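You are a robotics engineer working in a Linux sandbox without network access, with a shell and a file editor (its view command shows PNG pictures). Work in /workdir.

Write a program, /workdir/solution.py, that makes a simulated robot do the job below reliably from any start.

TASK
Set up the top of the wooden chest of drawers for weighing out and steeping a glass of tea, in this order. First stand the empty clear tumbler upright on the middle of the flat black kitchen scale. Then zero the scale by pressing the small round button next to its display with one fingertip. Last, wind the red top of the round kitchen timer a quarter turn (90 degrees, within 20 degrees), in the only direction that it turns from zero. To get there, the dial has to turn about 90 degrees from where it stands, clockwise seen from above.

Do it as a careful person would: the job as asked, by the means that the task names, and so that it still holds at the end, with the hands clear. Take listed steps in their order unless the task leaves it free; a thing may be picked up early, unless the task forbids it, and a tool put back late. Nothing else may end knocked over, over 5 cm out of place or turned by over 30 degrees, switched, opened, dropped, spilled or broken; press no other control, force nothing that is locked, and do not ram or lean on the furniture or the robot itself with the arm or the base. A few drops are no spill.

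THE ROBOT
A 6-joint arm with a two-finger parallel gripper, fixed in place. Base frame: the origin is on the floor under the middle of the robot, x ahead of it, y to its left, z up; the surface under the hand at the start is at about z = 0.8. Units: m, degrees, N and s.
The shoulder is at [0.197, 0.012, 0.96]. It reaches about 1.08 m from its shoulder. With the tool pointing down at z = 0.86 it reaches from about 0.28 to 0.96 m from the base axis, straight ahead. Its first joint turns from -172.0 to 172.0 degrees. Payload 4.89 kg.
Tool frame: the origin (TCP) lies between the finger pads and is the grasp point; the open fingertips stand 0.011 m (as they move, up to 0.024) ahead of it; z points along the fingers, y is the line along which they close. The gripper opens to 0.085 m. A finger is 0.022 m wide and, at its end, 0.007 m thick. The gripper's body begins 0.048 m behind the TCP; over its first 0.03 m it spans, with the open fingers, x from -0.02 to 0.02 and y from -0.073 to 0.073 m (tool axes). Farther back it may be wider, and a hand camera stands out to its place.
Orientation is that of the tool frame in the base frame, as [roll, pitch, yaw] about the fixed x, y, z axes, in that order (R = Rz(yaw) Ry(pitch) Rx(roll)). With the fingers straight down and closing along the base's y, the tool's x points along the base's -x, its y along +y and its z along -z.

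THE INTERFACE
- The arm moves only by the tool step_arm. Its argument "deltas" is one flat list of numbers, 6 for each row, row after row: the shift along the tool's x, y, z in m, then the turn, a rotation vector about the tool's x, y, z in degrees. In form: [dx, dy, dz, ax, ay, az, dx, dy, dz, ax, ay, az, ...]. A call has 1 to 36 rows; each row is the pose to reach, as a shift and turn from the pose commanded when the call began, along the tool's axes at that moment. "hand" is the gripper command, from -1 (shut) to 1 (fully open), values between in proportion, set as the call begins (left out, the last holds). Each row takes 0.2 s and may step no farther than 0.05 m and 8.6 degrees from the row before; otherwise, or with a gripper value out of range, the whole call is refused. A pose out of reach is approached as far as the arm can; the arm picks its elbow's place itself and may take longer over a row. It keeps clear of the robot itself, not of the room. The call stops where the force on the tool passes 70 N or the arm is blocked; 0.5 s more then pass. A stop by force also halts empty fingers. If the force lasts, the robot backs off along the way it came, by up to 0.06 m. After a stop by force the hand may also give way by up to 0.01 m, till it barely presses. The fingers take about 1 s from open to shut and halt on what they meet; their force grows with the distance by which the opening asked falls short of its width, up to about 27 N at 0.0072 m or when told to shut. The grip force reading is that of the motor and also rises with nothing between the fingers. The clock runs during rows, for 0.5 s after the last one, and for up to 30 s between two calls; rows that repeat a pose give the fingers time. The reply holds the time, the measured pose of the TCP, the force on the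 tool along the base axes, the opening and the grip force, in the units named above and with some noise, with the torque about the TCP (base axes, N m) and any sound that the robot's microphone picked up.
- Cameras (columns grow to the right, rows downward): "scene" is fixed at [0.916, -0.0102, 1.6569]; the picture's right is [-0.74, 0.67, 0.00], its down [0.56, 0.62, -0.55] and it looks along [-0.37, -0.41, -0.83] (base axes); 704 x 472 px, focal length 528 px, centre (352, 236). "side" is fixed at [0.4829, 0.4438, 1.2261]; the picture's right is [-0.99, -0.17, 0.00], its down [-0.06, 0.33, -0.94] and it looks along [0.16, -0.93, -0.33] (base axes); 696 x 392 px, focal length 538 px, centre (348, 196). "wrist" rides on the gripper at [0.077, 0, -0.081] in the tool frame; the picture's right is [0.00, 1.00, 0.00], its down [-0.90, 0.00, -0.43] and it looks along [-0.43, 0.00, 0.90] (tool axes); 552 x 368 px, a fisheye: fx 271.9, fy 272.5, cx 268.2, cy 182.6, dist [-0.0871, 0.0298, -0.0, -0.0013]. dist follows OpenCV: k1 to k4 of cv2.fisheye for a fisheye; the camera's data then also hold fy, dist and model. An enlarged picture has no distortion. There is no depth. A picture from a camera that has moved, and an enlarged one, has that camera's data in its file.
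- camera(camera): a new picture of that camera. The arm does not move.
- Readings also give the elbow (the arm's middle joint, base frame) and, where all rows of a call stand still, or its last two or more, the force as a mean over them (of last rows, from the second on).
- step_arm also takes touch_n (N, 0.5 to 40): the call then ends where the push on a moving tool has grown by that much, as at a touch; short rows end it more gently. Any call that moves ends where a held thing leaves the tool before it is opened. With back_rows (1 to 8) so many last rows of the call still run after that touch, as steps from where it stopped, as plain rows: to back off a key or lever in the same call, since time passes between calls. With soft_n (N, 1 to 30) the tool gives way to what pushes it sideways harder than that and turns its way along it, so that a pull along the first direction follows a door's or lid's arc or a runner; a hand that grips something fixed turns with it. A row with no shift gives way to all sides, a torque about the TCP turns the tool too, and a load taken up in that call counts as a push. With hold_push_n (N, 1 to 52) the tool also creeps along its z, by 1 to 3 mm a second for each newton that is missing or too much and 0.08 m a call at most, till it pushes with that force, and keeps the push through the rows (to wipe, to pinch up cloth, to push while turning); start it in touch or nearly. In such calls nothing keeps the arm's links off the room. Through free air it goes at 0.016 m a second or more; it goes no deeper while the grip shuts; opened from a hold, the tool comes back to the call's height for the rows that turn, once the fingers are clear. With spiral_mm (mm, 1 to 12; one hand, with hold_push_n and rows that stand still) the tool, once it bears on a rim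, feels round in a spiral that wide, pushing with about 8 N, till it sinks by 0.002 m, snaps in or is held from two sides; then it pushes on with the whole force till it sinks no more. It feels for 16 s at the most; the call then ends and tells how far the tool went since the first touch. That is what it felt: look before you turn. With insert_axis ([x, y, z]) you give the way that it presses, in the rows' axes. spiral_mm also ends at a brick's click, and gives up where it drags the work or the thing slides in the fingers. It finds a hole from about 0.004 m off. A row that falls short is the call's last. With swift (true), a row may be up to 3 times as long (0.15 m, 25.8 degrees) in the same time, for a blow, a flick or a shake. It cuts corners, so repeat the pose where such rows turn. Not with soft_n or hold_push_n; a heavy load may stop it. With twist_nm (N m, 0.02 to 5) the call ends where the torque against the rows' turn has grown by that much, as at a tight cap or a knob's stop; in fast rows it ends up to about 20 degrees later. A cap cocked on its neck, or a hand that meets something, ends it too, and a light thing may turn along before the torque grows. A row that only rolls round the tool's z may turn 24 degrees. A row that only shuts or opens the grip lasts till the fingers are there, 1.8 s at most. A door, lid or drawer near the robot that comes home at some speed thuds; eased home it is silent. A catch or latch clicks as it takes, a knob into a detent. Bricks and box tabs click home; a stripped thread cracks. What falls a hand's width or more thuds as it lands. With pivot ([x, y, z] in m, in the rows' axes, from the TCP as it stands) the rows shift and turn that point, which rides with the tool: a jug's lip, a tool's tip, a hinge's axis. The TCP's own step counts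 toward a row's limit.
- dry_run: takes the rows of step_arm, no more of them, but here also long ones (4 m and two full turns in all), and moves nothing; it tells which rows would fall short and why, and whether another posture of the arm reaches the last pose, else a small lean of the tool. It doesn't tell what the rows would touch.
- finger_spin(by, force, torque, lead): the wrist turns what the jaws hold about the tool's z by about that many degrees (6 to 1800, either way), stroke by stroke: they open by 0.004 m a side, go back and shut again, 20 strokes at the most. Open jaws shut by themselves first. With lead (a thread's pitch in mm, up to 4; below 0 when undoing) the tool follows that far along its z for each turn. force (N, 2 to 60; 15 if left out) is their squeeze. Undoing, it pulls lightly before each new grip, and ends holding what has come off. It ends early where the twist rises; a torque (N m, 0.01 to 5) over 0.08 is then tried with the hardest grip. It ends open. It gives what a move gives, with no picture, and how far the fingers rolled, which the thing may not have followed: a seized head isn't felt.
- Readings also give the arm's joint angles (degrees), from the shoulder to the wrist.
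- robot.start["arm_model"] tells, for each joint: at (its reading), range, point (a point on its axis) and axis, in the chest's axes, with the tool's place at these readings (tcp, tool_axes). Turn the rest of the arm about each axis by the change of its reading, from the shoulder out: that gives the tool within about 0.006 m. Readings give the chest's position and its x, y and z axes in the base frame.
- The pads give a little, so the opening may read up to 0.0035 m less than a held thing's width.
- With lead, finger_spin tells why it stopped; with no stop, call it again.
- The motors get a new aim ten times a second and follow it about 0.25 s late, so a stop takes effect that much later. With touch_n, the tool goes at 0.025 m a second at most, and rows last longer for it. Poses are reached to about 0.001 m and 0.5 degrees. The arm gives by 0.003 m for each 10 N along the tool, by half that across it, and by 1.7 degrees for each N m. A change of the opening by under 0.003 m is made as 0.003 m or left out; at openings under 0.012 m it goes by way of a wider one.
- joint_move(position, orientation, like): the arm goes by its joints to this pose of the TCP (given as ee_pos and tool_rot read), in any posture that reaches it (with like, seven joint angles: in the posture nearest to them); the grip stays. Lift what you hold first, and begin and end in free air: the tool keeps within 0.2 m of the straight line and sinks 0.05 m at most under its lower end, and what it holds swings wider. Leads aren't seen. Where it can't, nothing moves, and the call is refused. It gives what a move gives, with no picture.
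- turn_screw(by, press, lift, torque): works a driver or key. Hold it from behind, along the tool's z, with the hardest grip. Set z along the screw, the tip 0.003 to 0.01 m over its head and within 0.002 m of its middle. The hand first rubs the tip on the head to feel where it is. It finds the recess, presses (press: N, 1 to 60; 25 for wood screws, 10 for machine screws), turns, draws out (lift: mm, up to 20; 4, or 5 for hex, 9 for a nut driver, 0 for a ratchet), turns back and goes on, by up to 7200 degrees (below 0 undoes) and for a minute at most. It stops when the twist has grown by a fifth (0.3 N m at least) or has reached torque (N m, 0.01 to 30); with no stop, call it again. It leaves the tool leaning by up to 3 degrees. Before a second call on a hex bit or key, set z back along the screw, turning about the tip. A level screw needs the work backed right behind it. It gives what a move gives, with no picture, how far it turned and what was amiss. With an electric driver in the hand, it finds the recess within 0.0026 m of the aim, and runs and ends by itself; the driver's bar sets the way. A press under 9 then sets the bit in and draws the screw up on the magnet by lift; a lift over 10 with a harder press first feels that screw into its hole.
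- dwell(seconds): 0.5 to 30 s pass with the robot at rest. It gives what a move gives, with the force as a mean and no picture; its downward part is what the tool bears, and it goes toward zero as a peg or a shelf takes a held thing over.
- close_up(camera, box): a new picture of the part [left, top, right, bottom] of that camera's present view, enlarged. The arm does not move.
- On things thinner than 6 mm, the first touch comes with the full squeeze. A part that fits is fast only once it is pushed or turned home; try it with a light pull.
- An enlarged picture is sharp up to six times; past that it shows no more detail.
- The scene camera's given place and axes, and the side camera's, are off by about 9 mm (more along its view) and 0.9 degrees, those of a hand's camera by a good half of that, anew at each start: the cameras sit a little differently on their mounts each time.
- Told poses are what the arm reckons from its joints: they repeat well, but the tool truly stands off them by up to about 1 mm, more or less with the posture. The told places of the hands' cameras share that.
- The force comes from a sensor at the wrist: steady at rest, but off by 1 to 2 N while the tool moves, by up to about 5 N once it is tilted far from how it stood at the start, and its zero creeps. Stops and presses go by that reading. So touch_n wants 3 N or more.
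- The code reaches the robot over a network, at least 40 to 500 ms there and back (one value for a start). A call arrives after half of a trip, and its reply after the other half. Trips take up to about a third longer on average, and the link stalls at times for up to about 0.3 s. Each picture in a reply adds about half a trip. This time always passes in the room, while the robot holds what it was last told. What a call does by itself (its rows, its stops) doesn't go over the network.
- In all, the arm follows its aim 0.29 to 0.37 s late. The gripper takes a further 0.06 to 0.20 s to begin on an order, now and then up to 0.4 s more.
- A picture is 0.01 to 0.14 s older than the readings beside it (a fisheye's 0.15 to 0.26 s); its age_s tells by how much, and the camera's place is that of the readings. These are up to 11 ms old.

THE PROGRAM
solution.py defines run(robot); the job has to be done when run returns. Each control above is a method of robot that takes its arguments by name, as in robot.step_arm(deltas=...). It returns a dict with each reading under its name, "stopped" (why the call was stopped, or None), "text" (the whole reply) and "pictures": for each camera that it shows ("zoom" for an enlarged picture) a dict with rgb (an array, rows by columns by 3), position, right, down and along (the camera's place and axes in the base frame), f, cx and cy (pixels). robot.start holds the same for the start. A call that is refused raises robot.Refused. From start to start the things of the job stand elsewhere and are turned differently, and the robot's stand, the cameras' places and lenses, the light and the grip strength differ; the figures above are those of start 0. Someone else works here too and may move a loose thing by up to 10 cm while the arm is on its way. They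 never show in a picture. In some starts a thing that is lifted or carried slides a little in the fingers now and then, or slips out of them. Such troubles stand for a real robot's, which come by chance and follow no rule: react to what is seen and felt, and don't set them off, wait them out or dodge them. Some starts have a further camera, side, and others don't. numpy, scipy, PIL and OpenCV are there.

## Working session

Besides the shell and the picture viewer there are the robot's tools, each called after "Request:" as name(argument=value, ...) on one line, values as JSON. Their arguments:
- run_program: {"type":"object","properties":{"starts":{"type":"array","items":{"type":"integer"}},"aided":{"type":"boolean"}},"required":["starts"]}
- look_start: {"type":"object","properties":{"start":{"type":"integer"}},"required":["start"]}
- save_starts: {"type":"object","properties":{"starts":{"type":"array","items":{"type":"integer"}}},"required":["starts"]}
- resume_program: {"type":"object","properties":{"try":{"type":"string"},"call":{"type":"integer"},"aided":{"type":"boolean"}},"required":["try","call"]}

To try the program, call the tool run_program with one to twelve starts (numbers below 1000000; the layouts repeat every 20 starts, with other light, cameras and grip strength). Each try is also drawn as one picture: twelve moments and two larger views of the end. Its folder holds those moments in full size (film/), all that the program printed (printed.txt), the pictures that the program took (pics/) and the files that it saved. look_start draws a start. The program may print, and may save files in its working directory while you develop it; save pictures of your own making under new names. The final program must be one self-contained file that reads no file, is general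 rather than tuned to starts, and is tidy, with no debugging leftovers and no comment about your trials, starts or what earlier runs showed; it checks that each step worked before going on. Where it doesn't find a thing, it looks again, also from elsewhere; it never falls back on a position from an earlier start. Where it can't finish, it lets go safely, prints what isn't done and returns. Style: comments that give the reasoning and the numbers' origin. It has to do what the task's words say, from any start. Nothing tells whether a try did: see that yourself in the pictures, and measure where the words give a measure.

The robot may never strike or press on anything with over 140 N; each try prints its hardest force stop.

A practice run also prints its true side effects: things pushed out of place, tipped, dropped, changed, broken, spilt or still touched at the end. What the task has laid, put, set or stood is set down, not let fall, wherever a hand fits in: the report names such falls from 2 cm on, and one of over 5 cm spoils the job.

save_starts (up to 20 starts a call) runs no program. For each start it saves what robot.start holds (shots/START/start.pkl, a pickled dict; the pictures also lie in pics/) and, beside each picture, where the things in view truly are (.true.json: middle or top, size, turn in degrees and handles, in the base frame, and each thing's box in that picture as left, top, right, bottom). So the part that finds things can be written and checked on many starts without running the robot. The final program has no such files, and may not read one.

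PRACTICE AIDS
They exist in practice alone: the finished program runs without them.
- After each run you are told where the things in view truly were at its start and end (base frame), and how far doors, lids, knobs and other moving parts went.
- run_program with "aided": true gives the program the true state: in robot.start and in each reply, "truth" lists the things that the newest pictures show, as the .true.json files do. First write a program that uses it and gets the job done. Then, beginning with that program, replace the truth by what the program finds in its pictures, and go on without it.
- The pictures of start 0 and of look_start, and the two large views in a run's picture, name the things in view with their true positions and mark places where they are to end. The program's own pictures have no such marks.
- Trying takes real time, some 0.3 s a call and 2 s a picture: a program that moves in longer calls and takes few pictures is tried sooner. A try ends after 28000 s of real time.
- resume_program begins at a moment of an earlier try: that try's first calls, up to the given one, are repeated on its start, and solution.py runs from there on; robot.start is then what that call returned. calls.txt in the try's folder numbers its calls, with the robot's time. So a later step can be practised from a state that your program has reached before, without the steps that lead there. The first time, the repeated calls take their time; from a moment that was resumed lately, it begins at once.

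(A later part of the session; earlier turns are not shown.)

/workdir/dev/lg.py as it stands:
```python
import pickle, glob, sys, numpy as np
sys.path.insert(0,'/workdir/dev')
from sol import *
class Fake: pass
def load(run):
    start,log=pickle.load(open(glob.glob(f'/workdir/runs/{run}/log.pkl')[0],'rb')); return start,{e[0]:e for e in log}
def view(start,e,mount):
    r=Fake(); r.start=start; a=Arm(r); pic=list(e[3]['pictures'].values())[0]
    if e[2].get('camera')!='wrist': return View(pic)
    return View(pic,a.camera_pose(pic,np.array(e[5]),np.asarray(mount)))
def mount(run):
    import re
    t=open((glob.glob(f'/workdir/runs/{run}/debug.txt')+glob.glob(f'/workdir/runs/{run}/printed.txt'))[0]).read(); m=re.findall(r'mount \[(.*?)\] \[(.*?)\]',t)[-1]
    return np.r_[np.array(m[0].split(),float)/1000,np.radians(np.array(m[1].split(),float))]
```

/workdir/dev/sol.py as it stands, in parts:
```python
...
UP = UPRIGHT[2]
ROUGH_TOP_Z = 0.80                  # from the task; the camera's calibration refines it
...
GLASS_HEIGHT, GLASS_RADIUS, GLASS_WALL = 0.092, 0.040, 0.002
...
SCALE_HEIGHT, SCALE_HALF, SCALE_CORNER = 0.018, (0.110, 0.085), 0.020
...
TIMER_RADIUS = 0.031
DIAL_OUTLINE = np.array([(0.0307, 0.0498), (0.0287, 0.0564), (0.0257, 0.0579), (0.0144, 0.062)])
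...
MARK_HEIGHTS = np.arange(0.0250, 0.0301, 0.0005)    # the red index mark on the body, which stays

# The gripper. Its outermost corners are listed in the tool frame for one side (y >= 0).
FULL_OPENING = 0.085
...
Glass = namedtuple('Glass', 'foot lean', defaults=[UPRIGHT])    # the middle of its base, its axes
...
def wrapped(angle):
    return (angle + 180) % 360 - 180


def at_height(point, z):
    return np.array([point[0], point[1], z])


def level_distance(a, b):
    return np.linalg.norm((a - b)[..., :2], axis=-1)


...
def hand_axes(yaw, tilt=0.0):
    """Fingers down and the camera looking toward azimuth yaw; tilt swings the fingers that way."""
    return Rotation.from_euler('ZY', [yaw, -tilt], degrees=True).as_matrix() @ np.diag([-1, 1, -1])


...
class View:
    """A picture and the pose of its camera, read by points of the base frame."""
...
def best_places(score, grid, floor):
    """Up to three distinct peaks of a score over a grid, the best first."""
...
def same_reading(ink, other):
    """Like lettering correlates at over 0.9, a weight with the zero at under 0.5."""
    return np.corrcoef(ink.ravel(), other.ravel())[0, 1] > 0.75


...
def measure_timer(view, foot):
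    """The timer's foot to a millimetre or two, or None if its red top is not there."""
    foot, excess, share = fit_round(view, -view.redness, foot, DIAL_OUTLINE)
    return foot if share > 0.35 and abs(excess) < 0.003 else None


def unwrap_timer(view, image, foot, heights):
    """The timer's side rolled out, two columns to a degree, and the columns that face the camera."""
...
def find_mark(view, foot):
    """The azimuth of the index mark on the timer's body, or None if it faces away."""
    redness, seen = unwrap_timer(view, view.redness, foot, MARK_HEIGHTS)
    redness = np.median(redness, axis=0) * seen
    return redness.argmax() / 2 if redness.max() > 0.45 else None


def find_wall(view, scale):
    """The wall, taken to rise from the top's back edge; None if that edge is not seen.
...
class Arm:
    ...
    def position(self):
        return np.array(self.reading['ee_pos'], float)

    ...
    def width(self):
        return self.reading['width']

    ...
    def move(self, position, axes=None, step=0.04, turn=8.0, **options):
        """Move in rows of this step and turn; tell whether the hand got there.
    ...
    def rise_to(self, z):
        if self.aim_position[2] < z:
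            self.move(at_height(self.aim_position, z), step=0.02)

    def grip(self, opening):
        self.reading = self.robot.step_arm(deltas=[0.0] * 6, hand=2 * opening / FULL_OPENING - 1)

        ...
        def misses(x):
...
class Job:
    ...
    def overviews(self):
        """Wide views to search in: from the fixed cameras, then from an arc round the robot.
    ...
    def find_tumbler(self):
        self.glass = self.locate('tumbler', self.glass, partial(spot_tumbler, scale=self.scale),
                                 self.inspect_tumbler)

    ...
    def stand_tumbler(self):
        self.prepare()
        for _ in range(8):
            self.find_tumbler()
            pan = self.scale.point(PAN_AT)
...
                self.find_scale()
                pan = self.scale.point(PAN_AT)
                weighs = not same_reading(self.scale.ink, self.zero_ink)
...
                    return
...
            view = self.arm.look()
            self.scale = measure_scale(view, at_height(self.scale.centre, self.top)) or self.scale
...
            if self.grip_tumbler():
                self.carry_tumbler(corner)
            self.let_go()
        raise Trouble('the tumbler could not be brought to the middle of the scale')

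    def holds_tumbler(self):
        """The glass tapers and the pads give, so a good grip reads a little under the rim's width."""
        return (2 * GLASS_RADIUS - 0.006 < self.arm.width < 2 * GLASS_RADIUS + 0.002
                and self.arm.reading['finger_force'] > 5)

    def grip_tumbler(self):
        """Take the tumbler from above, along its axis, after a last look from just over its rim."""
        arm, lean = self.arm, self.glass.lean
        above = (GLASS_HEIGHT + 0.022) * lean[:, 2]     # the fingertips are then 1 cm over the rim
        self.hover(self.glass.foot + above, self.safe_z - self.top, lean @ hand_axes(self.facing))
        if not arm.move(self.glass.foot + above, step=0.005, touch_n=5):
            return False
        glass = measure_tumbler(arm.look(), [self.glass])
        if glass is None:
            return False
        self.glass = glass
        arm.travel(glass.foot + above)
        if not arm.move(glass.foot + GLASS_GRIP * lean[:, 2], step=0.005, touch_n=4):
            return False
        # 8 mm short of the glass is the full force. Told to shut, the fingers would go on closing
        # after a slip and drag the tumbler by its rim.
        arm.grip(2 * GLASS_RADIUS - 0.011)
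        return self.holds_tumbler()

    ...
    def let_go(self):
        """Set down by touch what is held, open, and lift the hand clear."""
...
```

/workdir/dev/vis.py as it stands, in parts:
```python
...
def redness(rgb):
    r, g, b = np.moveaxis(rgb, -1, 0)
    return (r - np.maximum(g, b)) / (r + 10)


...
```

```bash
cd /workdir && python3 - <<'EOF'
p='dev/sol.py'; s=open(p).read()
def rep(old,new,n=1):
    global s
    assert s.count(old)==n,(s.count(old),old)
    s=s.replace(old,new)
rep('''        for _ in range(8):
            self.find_tumbler()
''','''        for turn in (0, 0, 45, -45) * 2:    # another yaw helps if something is in a finger's way
            self.find_tumbler()
''')
rep("if self.grip_tumbler():","if self.grip_tumbler(self.facing + turn):")
rep("def grip_tumbler(self):","def grip_tumbler(self, yaw):")
rep("lean @ hand_axes(self.facing))","lean @ hand_axes(yaw))")
open(p,'w').write(s)
EOF
sed -n '/^class Job/,$p' dev/sol.py; awk 'length>100{print FILENAME": "FNR": "length}' dev/sol.py; wc -l dev/sol.py
```

```text
class Job:
    def __init__(self, robot):
        self.robot, self.arm = robot, Arm(robot)
        self.top = ROUGH_TOP_Z
        self.scale = self.wall = self.glass = self.zero_ink = None

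    @property
    def safe_z(self):
        """A height at which the fingertips pass 3 cm over the tumbler, even on the scale."""
        return self.top + SCALE_HEIGHT + GLASS_HEIGHT + 0.05

    @property
    def facing(self):
        """The hand's usual yaw: camera at the display's end of the scale, away from the wall."""
        return self.scale.yaw + 180

    def hover(self, point, height, axes):
        """Bring the hand over a point, no nearer to the wall than the hand is wide."""
        position = at_height(point, self.top + height)
        if self.wall:
            normal = heading(self.wall.yaw)
            position -= normal * max(position @ normal - self.wall.distance + 0.08, 0)
        self.arm.rise_to(self.safe_z)
        self.arm.travel(position, axes)

    # ------------------------------------------------------------------------------ searching

    def overviews(self):
        """Wide views to search in: from the fixed cameras, then from an arc round the robot.

        The arc passes through the hand's start, so it is in free air; going along it also
        takes the arm out of the fixed cameras' way.
        """
        def fixed(name):
            return View(self.robot.camera(camera=name)['pictures'][name])

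        start = self.robot.start
        yield from (fixed(name) for name in ('scene', 'side') if name in start['pictures'])
        for swing in (0, -30, -60, 30, 60):
            yaw = azimuth_of(start['ee_pos']) + swing
            self.hover(np.hypot(*start['ee_pos'][:2]) * heading(yaw), 0.3, hand_axes(yaw, 10))
            yield self.arm.look()
            yield fixed('scene')

    def locate(self, name, hint, spot, inspect):
        """Inspect the place where a thing was last seen, then every place that a search offers."""
        found = None if hint is None else inspect(hint)
        if found is not None:
            return found
        for view in self.overviews():
            for guess in spot(view, view.aim(self.top), 0.6):
                found = inspect(guess)
                if found is not None:
                    return found
        raise Trouble(f'the {name} was not found')

    def on_top(self, point):
        """Whether a thing can stand here: in reach and, as far as is known, before the wall."""
        return (0.25 < np.hypot(*point[:2]) < 1.15
                and (not self.wall or point @ heading(self.wall.yaw) < self.wall.distance + 0.02))

    def inspect_scale(self, guess):
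        if not self.on_top(guess.centre):
            return None
        yaw = self.facing if self.scale else azimuth_of(guess.centre)
        for aside in (0, 0.06, -0.06):      # another viewpoint moves a glare off the display
            self.hover(guess.centre - 0.07 * heading(yaw) + aside * heading(yaw + 90), 0.2,
                       hand_axes(yaw))
            scale = measure_scale(self.arm.look(), at_height(guess.centre, self.top))
            if scale:
                return scale
        return None

    def find_scale(self):
        self.scale = self.locate('scale', self.scale, spot_scale, self.inspect_scale)

    def inspect_tumbler(self, guess):
        if not self.on_top(guess.foot):
            return None
        self.hover(guess.foot, guess.foot[2] - self.top + 0.2, hand_axes(self.facing))
        view, near = self.arm.look(), at_height(guess.foot, self.top)
        return measure_tumbler(view, spot_tumbler(view, near, 0.12, self.scale)
                               + spot_leaning_tumbler(view, near, self.scale))

    def find_tumbler(self):
        self.glass = self.locate('tumbler', self.glass, partial(spot_tumbler, scale=self.scale),
                                 self.inspect_tumbler)

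    def view_timer(self, foot, side):
        """Look down at the timer from the front or, by side degrees, from beside it."""
        axes = hand_axes(self.wall.yaw + side, 25)
        position = self.arm.position_facing(foot + 0.045 * UP, axes, 0.29)
        self.hover(position, position[2] - self.top, axes)
        return self.arm.look()

    def inspect_timer(self, guess):
        if not self.on_top(guess):
            return None
        for side in (0, 30, -30):
            view = self.view_timer(guess, side)
            for rough in spot_timer(view, guess, 0.13):
                foot = measure_timer(view, rough)
                if foot is not None:
                    wall = find_wall(view, self.scale)      # now seen right behind the timer
                    if wall and abs(wall.distance - self.wall.distance) < 0.02:
                        self.wall = wall
                    return foot
        return None

    # ------------------------------------------------------------------------------ preparing

    def prepare(self):
        """Find the scale, calibrate the hand camera on its display, and find the wall."""
        # Opposite yaws tell the camera's shift from the scale's place, two heights tell its turn
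        # from its shift, and a tilt tells its height from the top's. As (yaw, tilt, distance):
        poses = [(70, 0, 0.23), (70, 0, 0.14), (-70, 0, 0.14), (-70, 0, 0.23), (0, 25, 0.17)]
        for aside in (0, 0.03, -0.03):
            self.find_scale()
            target = self.scale.point(DISPLAY_AT + 1j * aside)
            sightings = []
            for yaw, tilt, distance in poses:
                axes = hand_axes(self.facing + yaw, tilt)
                self.arm.travel(target - distance * axes[:, 2], axes)
                view = self.arm.look()
                scale = measure_scale(view, at_height(self.scale.centre, self.top))
                if scale:
                    sightings.append((view, self.arm.position, scale.corners))
            scale_z = self.arm.calibrate(sightings, self.scale) if len(sightings) >= 4 else None
            if scale_z is not None:
                break
        else:
            raise Trouble("the hand camera could not be calibrated on the scale's display")
        self.top = scale_z - SCALE_HEIGHT - 0.0005      # the display stands that much proud
        self.wall = find_wall(self.arm.look(), self.scale)
        if not self.wall:
            self.wall = next(filter(None, (find_wall(v, self.scale) for v in self.overviews())), None)
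        if not self.wall:
            raise Trouble("the top's back edge was not found")
        self.find_scale()
        self.zero_ink = self.scale.ink

    # ------------------------------------------------------------------------------ the tumbler

    def stand_tumbler(self):
        self.prepare()
        for turn in (0, 0, 45, -45) * 2:    # another yaw helps if something is in a finger's way
            self.find_tumbler()
            pan = self.scale.point(PAN_AT)
            if level_distance(self.glass.foot, pan) < 0.03:
                self.find_scale()
                pan = self.scale.point(PAN_AT)
                weighs = not same_reading(self.scale.ink, self.zero_ink)
                if weighs and level_distance(self.glass.foot, pan) < 0.008:
                    return
            self.hover((self.glass.foot + pan) / 2, 0.25, hand_axes(self.facing))
            view = self.arm.look()
            self.scale = measure_scale(view, at_height(self.scale.centre, self.top)) or self.scale
            corner = plan_route(view, self.glass.foot, self.scale.point(PAN_AT), self.scale)
            if self.grip_tumbler(self.facing + turn):
                self.carry_tumbler(corner)
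            self.let_go()
        raise Trouble('the tumbler could not be brought to the middle of the scale')

    def holds_tumbler(self):
        """The glass tapers and the pads give, so a good grip reads a little under the rim's width."""
        return (2 * GLASS_RADIUS - 0.006 < self.arm.width < 2 * GLASS_RADIUS + 0.002
                and self.arm.reading['finger_force'] > 5)

    def grip_tumbler(self, yaw):
        """Take the tumbler from above, along its axis, after a last look from just over its rim."""
        arm, lean = self.arm, self.glass.lean
        above = (GLASS_HEIGHT + 0.022) * lean[:, 2]     # the fingertips are then 1 cm over the rim
        self.hover(self.glass.foot + above, self.safe_z - self.top, lean @ hand_axes(yaw))
        if not arm.move(self.glass.foot + above, step=0.005, touch_n=5):
            return False
        glass = measure_tumbler(arm.look(), [self.glass])
        if glass is None:
            return False
        self.glass = glass
        arm.travel(glass.foot + above)
        if not arm.move(glass.foot + GLASS_GRIP * lean[:, 2], step=0.005, touch_n=4):
            return False
        # 8 mm short of the glass is the full force. Told to shut, the fingers would go on closing
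        # after a slip and drag the tumbler by its rim.
        arm.grip(2 * GLASS_RADIUS - 0.011)
        return self.holds_tumbler()

    def carry_tumbler(self, corner):
        """Carry the tumbler low, its foot 2 cm higher than the pan, so that a slip is a short fall."""
        arm, axes = self.arm, hand_axes(self.facing)
        z = self.top + SCALE_HEIGHT + 0.02 + GLASS_GRIP

        def carry_to(*points):
            for point in points:
                arrived = arm.move(at_height(point, z), axes, step=0.015, turn=4)
                self.glass = Glass(at_height(arm.position, self.top))
                if not (arrived and self.holds_tumbler()):
                    return False
            return True

        start = self.glass.foot
        # Stopping 2 cm short of the pan's middle keeps the whole display in the picture.
        if not carry_to(start, corner, self.scale.point(PAN_AT + 0.02)):
            return
        scale = measure_scale(arm.look(), at_height(self.scale.centre, self.top))
        if scale:
            self.scale = scale
            carry_to(scale.point(PAN_AT))
        else:
            carry_to(corner, start)

    def let_go(self):
        """Set down by touch what is held, open, and lift the hand clear."""
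        arm = self.arm
        if self.holds_tumbler():
            # With the fingers 3 cm under the rim, the deepest they go, the foot is on the top.
            arm.move(at_height(arm.aim_position, self.top + GLASS_HEIGHT - 0.03),
                     step=0.0015, touch_n=5)
        arm.grip(FULL_OPENING)
        arm.rise_to(self.safe_z)

    # ------------------------------------------------------------------------------ the button

    def zero_scale(self):
        """Press the button with one finger, the other passing down beside the scale."""
        arm = self.arm
        opening = 0.04
        fingertip = np.array([0, opening / 2 + 0.0035, 0.022])  # the middle of its end, at this opening
        for force in (6, 9, 12):    # the button gives at about 3 N
            axes = hand_axes(self.facing)
            touch = self.scale.point(BUTTON_AT) + BUTTON_HEIGHT * UP - axes @ fingertip
            arm.grip(opening)
            self.hover(touch, self.safe_z - self.top, axes)
            if arm.move(touch + 0.012 * UP, step=0.005, touch_n=5):
                arm.move(touch - 0.007 * UP, step=0.001, touch_n=force)
            self.let_go()
            self.find_scale()
            if same_reading(self.scale.ink, self.zero_ink):
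                return
        raise Trouble('the display does not read zero')

    # ------------------------------------------------------------------------------ the timer

    def wind_timer(self):
        """Wind the dial by 94 degrees against its body: it runs down by 0.1 degree a second."""
        foot, wound = None, 0.0
        for _ in range(4):
            foot = self.locate('timer', foot, spot_timer, self.inspect_timer)
            mark = self.index_mark(foot)
            turned = self.turn_dial(foot, 94 - wound)
            if turned and mark is not None:
                mark_now = self.index_mark(foot)
                turned -= 0 if mark_now is None else wrapped(mark - mark_now)
            wound += turned
            if wound > 84:
                return wound
        raise Trouble(f'the dial is wound by only {wound:.0f} degrees')

    def index_mark(self, near):
        """The azimuth of the mark on the timer's body, or None if it faces the wall."""
        for side in (50, -50):
            view = self.view_timer(near, side)
            foot = measure_timer(view, near)
            if foot is not None:
                mark = find_mark(self.arm.look_closer(view, foot + 0.035 * UP, 0.05), foot)
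                if mark is not None:
                    return mark
        return None

    @staticmethod
    def dial_grip(foot, yaw, tilt):
        """The pose with the pads' ends on the dial's axis and their tips 5 mm clear of the body."""
        axes = hand_axes(yaw, tilt)
        return foot + 0.0495 * UP - 0.012 * axes[:, 2], axes

    def plan_stroke(self, foot, stroke):
        """The yaw to begin a stroke at, and the tilt, that leave the hand the most room.

        Tilting brings a far timer into reach and takes the hand off the wall, but lowers the
        camera toward the tumbler. Past 2 cm of room, the plainer pose is better.
        """
        # The timer may overhang the back edge, but the wall is certainly behind it.
        behind = foot @ heading(self.wall.yaw) + TIMER_RADIUS
        wall = Wall(self.wall.yaw, max(self.wall.distance, behind))
        options = []
        for tilt in range(0, 27, 2):
            for side in range(-60, 61, 5):
                yaw = wall.yaw + side + stroke / 2
                poses = [self.dial_grip(foot, yaw - part * stroke, tilt) for part in (0, 0.5, 1)]
                room = min(hand_clearance(*pose, wall, self.glass.foot) for pose in poses)
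                if room > 0:
                    options.append((1e-4 * tilt + 2e-5 * abs(side) - min(room, 0.02), yaw, tilt))
        too_steep = -1
        for _, yaw, tilt in sorted(options):
            if tilt > too_steep:
                ends = [self.dial_grip(foot, yaw - part * stroke, tilt) for part in (0, 1)]
                # 7 cm back along the fingers is where the hand comes in from.
                if all(self.arm.reaches(position - back * axes[:, 2], axes)
                       for position, axes in ends for back in (0.07, -0.005)):
                    return yaw, tilt
                too_steep = tilt
        raise Trouble('there is no room to grip the dial')

    def turn_dial(self, foot, angle):
        """Turn the dial clockwise in short strokes; return the turn that its band showed.

        A stroke under 30 degrees, the spacing of the long ticks, can be read off the band beyond
        doubt, and needs little room. Nothing is done if the timer is no longer where it was.
        """
        arm = self.arm
        longest, opening = 25, 2 * TIMER_RADIUS + 0.015
        yaw, tilt = self.plan_stroke(foot, longest)
        position, axes = self.dial_grip(foot, yaw, tilt)
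        entry = position - 0.07 * axes[:, 2]
        arm.grip(opening)
        self.hover(entry, self.safe_z - self.top + 0.02, axes)
        arm.travel(entry)
        foot, band, turned = measure_timer(arm.look(), foot), None, 0.0
        if foot is not None and arm.move(*self.dial_grip(foot, yaw, tilt), step=0.005, touch_n=5):
            band = self.look_at_band(foot)
        for _ in range(7):
            if band is None or turned > angle - 3:
                break
            stroke = min(longest, angle - turned + 1)
            held = self.stroke_dial(foot, yaw, tilt, stroke)
            arm.grip(opening)
            arm.move(*self.dial_grip(foot, yaw, tilt), turn=6)
            if not held:
                break
            before, band = band, self.look_at_band(foot)
            turn = None if band is None else band_turn(before, band, stroke)
            # A firm grip was felt, so an unread stroke counts in full: the dial is never overwound.
            turned += stroke if turn is None else turn
        arm.move(entry, step=0.015)
        self.let_go()
        return turned

    def look_at_band(self, foot):
        return read_band(self.arm.look_closer(self.arm.look(), foot + 0.045 * UP, 0.042), foot)

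    def stroke_dial(self, foot, yaw, tilt, stroke):
        """Grip the dial, press the timer on the top so that its body stays, and turn.

        Tells whether it did; nothing is turned without the right width and a firm push.
        """
        arm = self.arm
        position, axes = self.dial_grip(foot, yaw, tilt)
        free = arm.upward_force()
        arm.grip(0)
        if abs(arm.width - 2 * TIMER_RADIUS) > 0.004:
            return False
        # The arm gives about 1 mm for 2 N. With 4 N the body still creeps; with 7 N it holds.
        for depth in (0.004, 0.006, 0.008):
            arm.move(position - depth * UP)
            if arm.upward_force() - free > 6:
                position, axes = self.dial_grip(foot, yaw - stroke, tilt)
                arm.move(position - depth * UP, axes, turn=5)
                arm.move(position)
                return True
        return False


def run(robot):
    job = Job(robot)
    steps = [('stand the tumbler on the scale', job.stand_tumbler),
             ('zero the scale', job.zero_scale),
             ('wind the timer', job.wind_timer)]
    for done, (name, step) in enumerate(steps):
        try:
            step()
        except (Trouble, robot.Refused) as trouble:
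            job.let_go()
            print(f'Stopped: {trouble}. Not done:', '; '.join(name for name, _ in steps[done:]))
            return
        print(f'Done: {name}.')
dev/sol.py: 37: 101
dev/sol.py: 292: 104
dev/sol.py: 354: 102
dev/sol.py: 370: 105
dev/sol.py: 431: 101
dev/sol.py: 449: 101
dev/sol.py: 521: 101
dev/sol.py: 583: 101
dev/sol.py: 621: 101
dev/sol.py: 769: 102
dev/sol.py: 798: 102
dev/sol.py: 822: 103
dev/sol.py: 861: 104
1008 dev/sol.py
```

```bash
cd /workdir && cat > dev/t19.py <<'EOF'
import sys,re; sys.path.insert(0,'/workdir/dev')
from lg import *
for run in sys.argv[1:]:
    start,L=load(run); m=mount(run); t=open(f'/workdir/runs/{run}/debug.txt').read()
    top=float(re.findall(r'calibrate: (\S+)',t)[-1])-0.0185; o=''
    for c in map(int,re.findall(r'\[(\d+)\] find_mark',t)):
        v=view(start,L[c-1],m); th=L[c][4]; foot=measure_timer(v,at_height(th['dial']['centre'],top)); z=View(L[c][3]['pictures']['zoom'],(v.position,v.axes))
        r,seen=unwrap_timer(z,z.redness,foot,MARK_HEIGHTS); r=np.median(r,axis=0)*seen
        true=(th['kitchen timer']['yaw']-90)%360; near=abs(wrapped(np.arange(720)/2-true))<10
        peak=r-ndimage.grey_opening(r,size=41,mode='wrap')
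        o+=' | at %.2f (%.2f) w%d else %.2f (%.2f)'%(r[near].max(),peak[near].max(),(r[near]>0.4).sum(),r[~near].max(),peak[~near].max())
    print(run,o)
EOF
python3 dev/t19.py $(cd runs; ls -d 015_* 017* 018*)
```

```text
015_start21  | at 0.00 (0.00) w0 else 0.18 (0.02) | at 0.70 (0.57) w8 else 0.20 (0.07) | at 0.00 (0.00) w0 else 0.18 (0.03) | at 0.70 (0.58) w8 else 0.20 (0.08)
015_start22  | at 0.67 (0.51) w10 else 0.17 (0.02) | at 0.69 (0.53) w9 else 0.18 (0.03)
015_start23  | at 0.73 (0.53) w10 else 0.22 (0.02) | at 0.73 (0.53) w9 else 0.22 (0.02)
015_start24  | at 0.00 (0.00) w0 else 0.19 (0.02) | at 0.00 (0.00) w0 else 0.20 (0.02)
015_start25  | at 0.00 (0.00) w0 else 0.17 (0.03) | at 0.71 (0.63) w9 else 0.17 (0.03) | at 0.00 (0.00) w0 else 0.16 (0.02) | at 0.71 (0.63) w8 else 0.17 (0.04)
015_start26  | at 0.70 (0.54) w8 else 0.21 (0.02) | at 0.70 (0.54) w8 else 0.21 (0.02)
015_start27  | at 0.58 (0.50) w9 else 0.10 (0.06) | at 0.57 (0.49) w9 else 0.10 (0.07)
015_start29  | at 0.00 (0.00) w0 else 0.14 (0.02) | at 0.66 (0.63) w10 else 0.15 (0.07) | at 0.00 (0.00) w0 else 0.14 (0.02) | at 0.66 (0.63) w10 else 0.15 (0.07)
015_start30  | at 0.00 (0.00) w0 else 0.20 (0.02) | at 0.71 (0.55) w9 else 0.20 (0.03) | at 0.00 (0.00) w0 else 0.19 (0.02) | at 0.70 (0.54) w9 else 0.19 (0.02)
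015_start31  | at 0.00 (0.00) w0 else 0.19 (0.03) | at 0.00 (0.00) w0 else 0.19 (0.06)
017_start32  | at 0.00 (0.00) w0 else 0.16 (0.03) | at 0.00 (0.00) w0 else 0.15 (0.03)
017_start33  | at 0.00 (0.00) w0 else 0.21 (0.08) | at 0.00 (0.00) w0 else 0.21 (0.03)
017_start34  | at 0.00 (0.00) w0 else 0.19 (0.03) | at 0.00 (0.00) w0 else 0.18 (0.04)
017_start35  | at 0.00 (0.00) w0 else 0.17 (0.02) | at 0.00 (0.00) w0 else 0.17 (0.08)
017_start36  | at 0.61 (0.43) w11 else 0.19 (0.03) | at 0.62 (0.44) w11 else 0.19 (0.02)
017_start37  | at 0.00 (0.00) w0 else 0.19 (0.02) | at 0.71 (0.57) w9 else 0.20 (0.03) | at 0.00 (0.00) w0 else 0.19 (0.02) | at 0.70 (0.57) w9 else 0.20 (0.02)
017_start38  | at 0.73 (0.68) w8 else 0.14 (0.03) | at 0.73 (0.69) w8 else 0.15 (0.03)
017_start39  | at 0.00 (0.00) w0 else 0.13 (0.04) | at 0.66 (0.56) w7 else 0.13 (0.04) | at 0.00 (0.00) w0 else 0.14 (0.04) | at 0.66 (0.58) w8 else 0.13 (0.03)
018_start29  | at 0.00 (0.00) w0 else 0.14 (0.02) | at 0.66 (0.63) w10 else 0.14 (0.07) | at 0.00 (0.00) w0 else 0.13 (0.02) | at 0.65 (0.63) w10 else 0.15 (0.07)
018_start33  | at 0.00 (0.00) w0 else 0.21 (0.08) | at 0.00 (0.00) w0 else 0.21 (0.03)
018_start37  | at 0.00 (0.00) w0 else 0.19 (0.02) | at 0.71 (0.58) w9 else 0.20 (0.03) | at 0.00 (0.00) w0 else 0.19 (0.02) | at 0.71 (0.58) w9 else 0.21 (0.02)
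```

```bash
cd /workdir && python3 - <<'EOF'
p='dev/sol.py'; s=open(p).read()
def rep(old,new,n=1):
    global s
    assert s.count(old)==n,(s.count(old),old)
    s=s.replace(old,new)
def between(a,b,new):
    global s
    i=s.index(a); j=s.index(b,i); s=s[:i]+new+s[j:]
between("    def holds_tumbler(self):","    def grip_tumbler",'''    def holds_tumbler(self):
        """The glass tapers and the pads give, so a grip reads 2 to 3 mm under the rim's width."""
        return self.arm.width > 2 * GLASS_RADIUS - 0.007 and self.arm.reading['finger_force'] > 5

''')
between("    def let_go(self):","    # ------------------------------------------------------------------------------ the button",'''    def let_go(self):
        """Set down by touch what is held, open, and lift the hand clear."""
        arm = self.arm
        # With the fingers 3 cm under the rim, deeper than they can go, the foot is on the top.
        lowest = self.top + GLASS_HEIGHT - 0.03
        for _ in range(4):      # a jolt can pass for a touch, so two have to agree
            z = arm.position[2]
            if self.holds_tumbler():
                arm.move(at_height(arm.aim_position, lowest), step=0.0015, touch_n=5)
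            if z - arm.position[2] < 0.003:
                break
        arm.grip(FULL_OPENING)
        arm.rise_to(self.safe_z)

''')
rep('''                weighs = not same_reading(self.scale.ink, self.zero_ink)
                if weighs and level_distance(self.glass.foot, pan) < 0.008:
                    return
''','''                off = level_distance(self.glass.foot, pan)
                if off < 0.008 and not same_reading(self.scale.ink, self.zero_ink):
                    return f"it is {1000 * off:.0f} mm from the pan's middle and is being weighed"
''')
rep('''            if same_reading(self.scale.ink, self.zero_ink):
                return
''','''            if same_reading(self.scale.ink, self.zero_ink):
                return 'the display reads as it did with the pan empty'
''')
rep("                return wound\n","                return f'the dial has turned by {wound:.0f} degrees'\n")
rep('''            step()
''','''            print(f'Done: {name}; {step()}.')
''')
rep('''            return
        print(f'Done: {name}.')
''','''            return
''')
rep('''        """Wind the dial by 94 degrees against its body: it runs down by 0.1 degree a second."""
''','''        """Wind the dial against its body, aiming 4 degrees over: it runs down by 6 a minute."""
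''')
rep('''        A stroke under 30 degrees, the spacing of the long ticks, can be read off the band beyond
        doubt, and needs little room. Nothing is done if the timer is no longer where it was.
''','''        A stroke under 30 degrees, the spacing of the long ticks, can be read off the band and
        needs little room. Nothing is done if the timer is no longer where it was.
''')
rep('''            # A firm grip was felt, so an unread stroke counts in full: the dial is never overwound.
''','''            # A firm grip was felt, so an unread stroke counts in full rather than being repeated.
''')
rep('''    def stand_tumbler(self):
''','''    def stand_tumbler(self):
        """Fetch the tumbler, again after each slip, till it is seen standing on the pan."""
''')
rep('''            self.wall = next(filter(None, (find_wall(v, self.scale) for v in self.overviews())), None)
''','''            walls = (find_wall(view, self.scale) for view in self.overviews())
            self.wall = next(filter(None, walls), None)
''')
rep('''        """Carry the tumbler low, its foot 2 cm higher than the pan, so that a slip is a short fall."""
''','''        """Carry the tumbler low, its foot 2 cm above the pan, so that a slip is a short fall."""
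''')
rep('''        fingertip = np.array([0, opening / 2 + 0.0035, 0.022])  # the middle of its end, at this opening
''','''        # The middle of the finger's end: it is 7 mm thick and, half shut, 22 mm ahead of the TCP.
        fingertip = np.array([0, opening / 2 + 0.0035, 0.022])
''')
open(p,'w').write(s)
EOF
awk 'length>100{print FNR": "$0}' dev/sol.py
```

```text
37:     (0.017, 0.075, -0.037), (-0.017, 0.075, -0.037), (0.017, 0.068, -0.092), (-0.017, 0.068, -0.092),
292:             lines.append(np.cross(at_height(a + fit[0] * inward, 1), at_height(b + fit[1] * inward, 1)))
354:     return [Glass(foot) for foot in best_places(score, np.where(on_scale[..., None], high, low), 0.3)]
370:             poses += [Glass(edge + lean @ (foot - edge), lean) for foot in best_places(score, feet, 0.3)]
431:     """The timer's side rolled out, two columns to a degree, and the columns that face the camera."""
449:     foot = foot + (view.position - foot - DIAL_OUTLINE[0, 1] * UP) * excess / (TIMER_RADIUS + excess)
521:         self.mount = np.zeros(6)    # the camera's shift and turn from its told seat, in its own axes
583:         """The hand camera's pose, anchored to the TCP so that eye and fingers share their errors."""
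621:             return np.r_[misses(x) / 0.0003, x[:3] / [0.004, 0.004, 0.008], x[3:6] / np.radians(0.4),
```

```bash
cd /workdir && python3 - <<'EOF'
p='dev/sol.py'; s=open(p).read()
def rep(old,new,n=1):
    global s
    assert s.count(old)==n,(s.count(old),old)
    s=s.replace(old,new)
def between(a,b,new):
    global s
    i=s.index(a); j=s.index(b,i); s=s[:i]+new+s[j:]
between("# The gripper. Its outermost","Wall = ",'''# The gripper, and the outermost corners of one side (y >= 0) of the hand in the tool frame.
FULL_OPENING = 0.085
HAND_CORNERS = np.array([
    (0.011, 0.050, 0.015), (-0.011, 0.050, 0.015),                              # fingertip
    (0.011, 0.056, -0.020), (-0.011, 0.056, -0.020),                            # finger joint
    (0.017, 0.075, -0.037), (-0.017, 0.075, -0.037),                            # knuckle
    (0.017, 0.068, -0.092), (-0.017, 0.068, -0.092),
    (0.064, 0.014, -0.095), (0.088, 0.014, -0.084), (0.088, 0.0, -0.084),       # camera
    (0.098, 0.014, -0.105),
    (-0.054, 0.020, -0.084), (-0.054, 0.020, -0.120), (-0.065, 0.030, -0.242)])  # back and wrist

''')
rep('''            lines.append(np.cross(at_height(a + fit[0] * inward, 1), at_height(b + fit[1] * inward, 1)))
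''','''            ends = [at_height(end + offset * inward, 1) for end, offset in zip((a, b), fit)]
            lines.append(np.cross(*ends))       # homogeneous, so that lines meet by a cross product
''')
rep('''    return [Glass(foot) for foot in best_places(score, np.where(on_scale[..., None], high, low), 0.3)]
''','''    feet = np.where(on_scale[..., None], high, low)
    return [Glass(foot) for foot in best_places(score, feet, 0.3)]
''')
rep('''            poses += [Glass(edge + lean @ (foot - edge), lean) for foot in best_places(score, feet, 0.3)]
''','''            poses += [Glass(edge + lean @ (foot - edge), lean)
                      for foot in best_places(score, feet, 0.3)]
''')
rep('''"""The timer's side rolled out, two columns to a degree, and the columns that face the camera."""''','''"""The timer's side rolled out, two columns to a degree, and which columns face the camera."""''')
rep('''    foot = foot + (view.position - foot - DIAL_OUTLINE[0, 1] * UP) * excess / (TIMER_RADIUS + excess)
''','''    sight = view.position - foot - DIAL_OUTLINE[0, 1] * UP
    foot = foot + sight * excess / (TIMER_RADIUS + excess)
''')
rep("# the camera's shift and turn from its told seat, in its own axes","# the camera's shift and turn from its told seat, in its axes")
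rep('''"""The hand camera's pose, anchored to the TCP so that eye and fingers share their errors."""''','''"""The hand camera's pose, tied to the TCP so that eye and fingers share their errors."""''')
rep('''            return np.r_[misses(x) / 0.0003, x[:3] / [0.004, 0.004, 0.008], x[3:6] / np.radians(0.4),
                         (x[8] - ROUGH_TOP_Z - SCALE_HEIGHT) / 0.004]
''','''            return np.r_[misses(x) / 0.0003, x[:3] / [0.004, 0.004, 0.008],
                         x[3:6] / np.radians(0.4), (x[8] - ROUGH_TOP_Z - SCALE_HEIGHT) / 0.004]
''')
rep('''    return redness.argmax() / 2 if redness.max() > 0.45 else None
''','''    return redness.argmax() / 2 if redness.max() > 0.4 else None    # the mark 0.65, the body 0.2
''')
open(p,'w').write(s)
EOF
awk 'length>100{print FNR": "$0}' dev/sol.py; python3 -m pyflakes dev/sol.py 2>&1 | head; cp dev/sol.py solution.py; python3 -c "import solution"
```

```text
python3.13: No module named pyflakes
```

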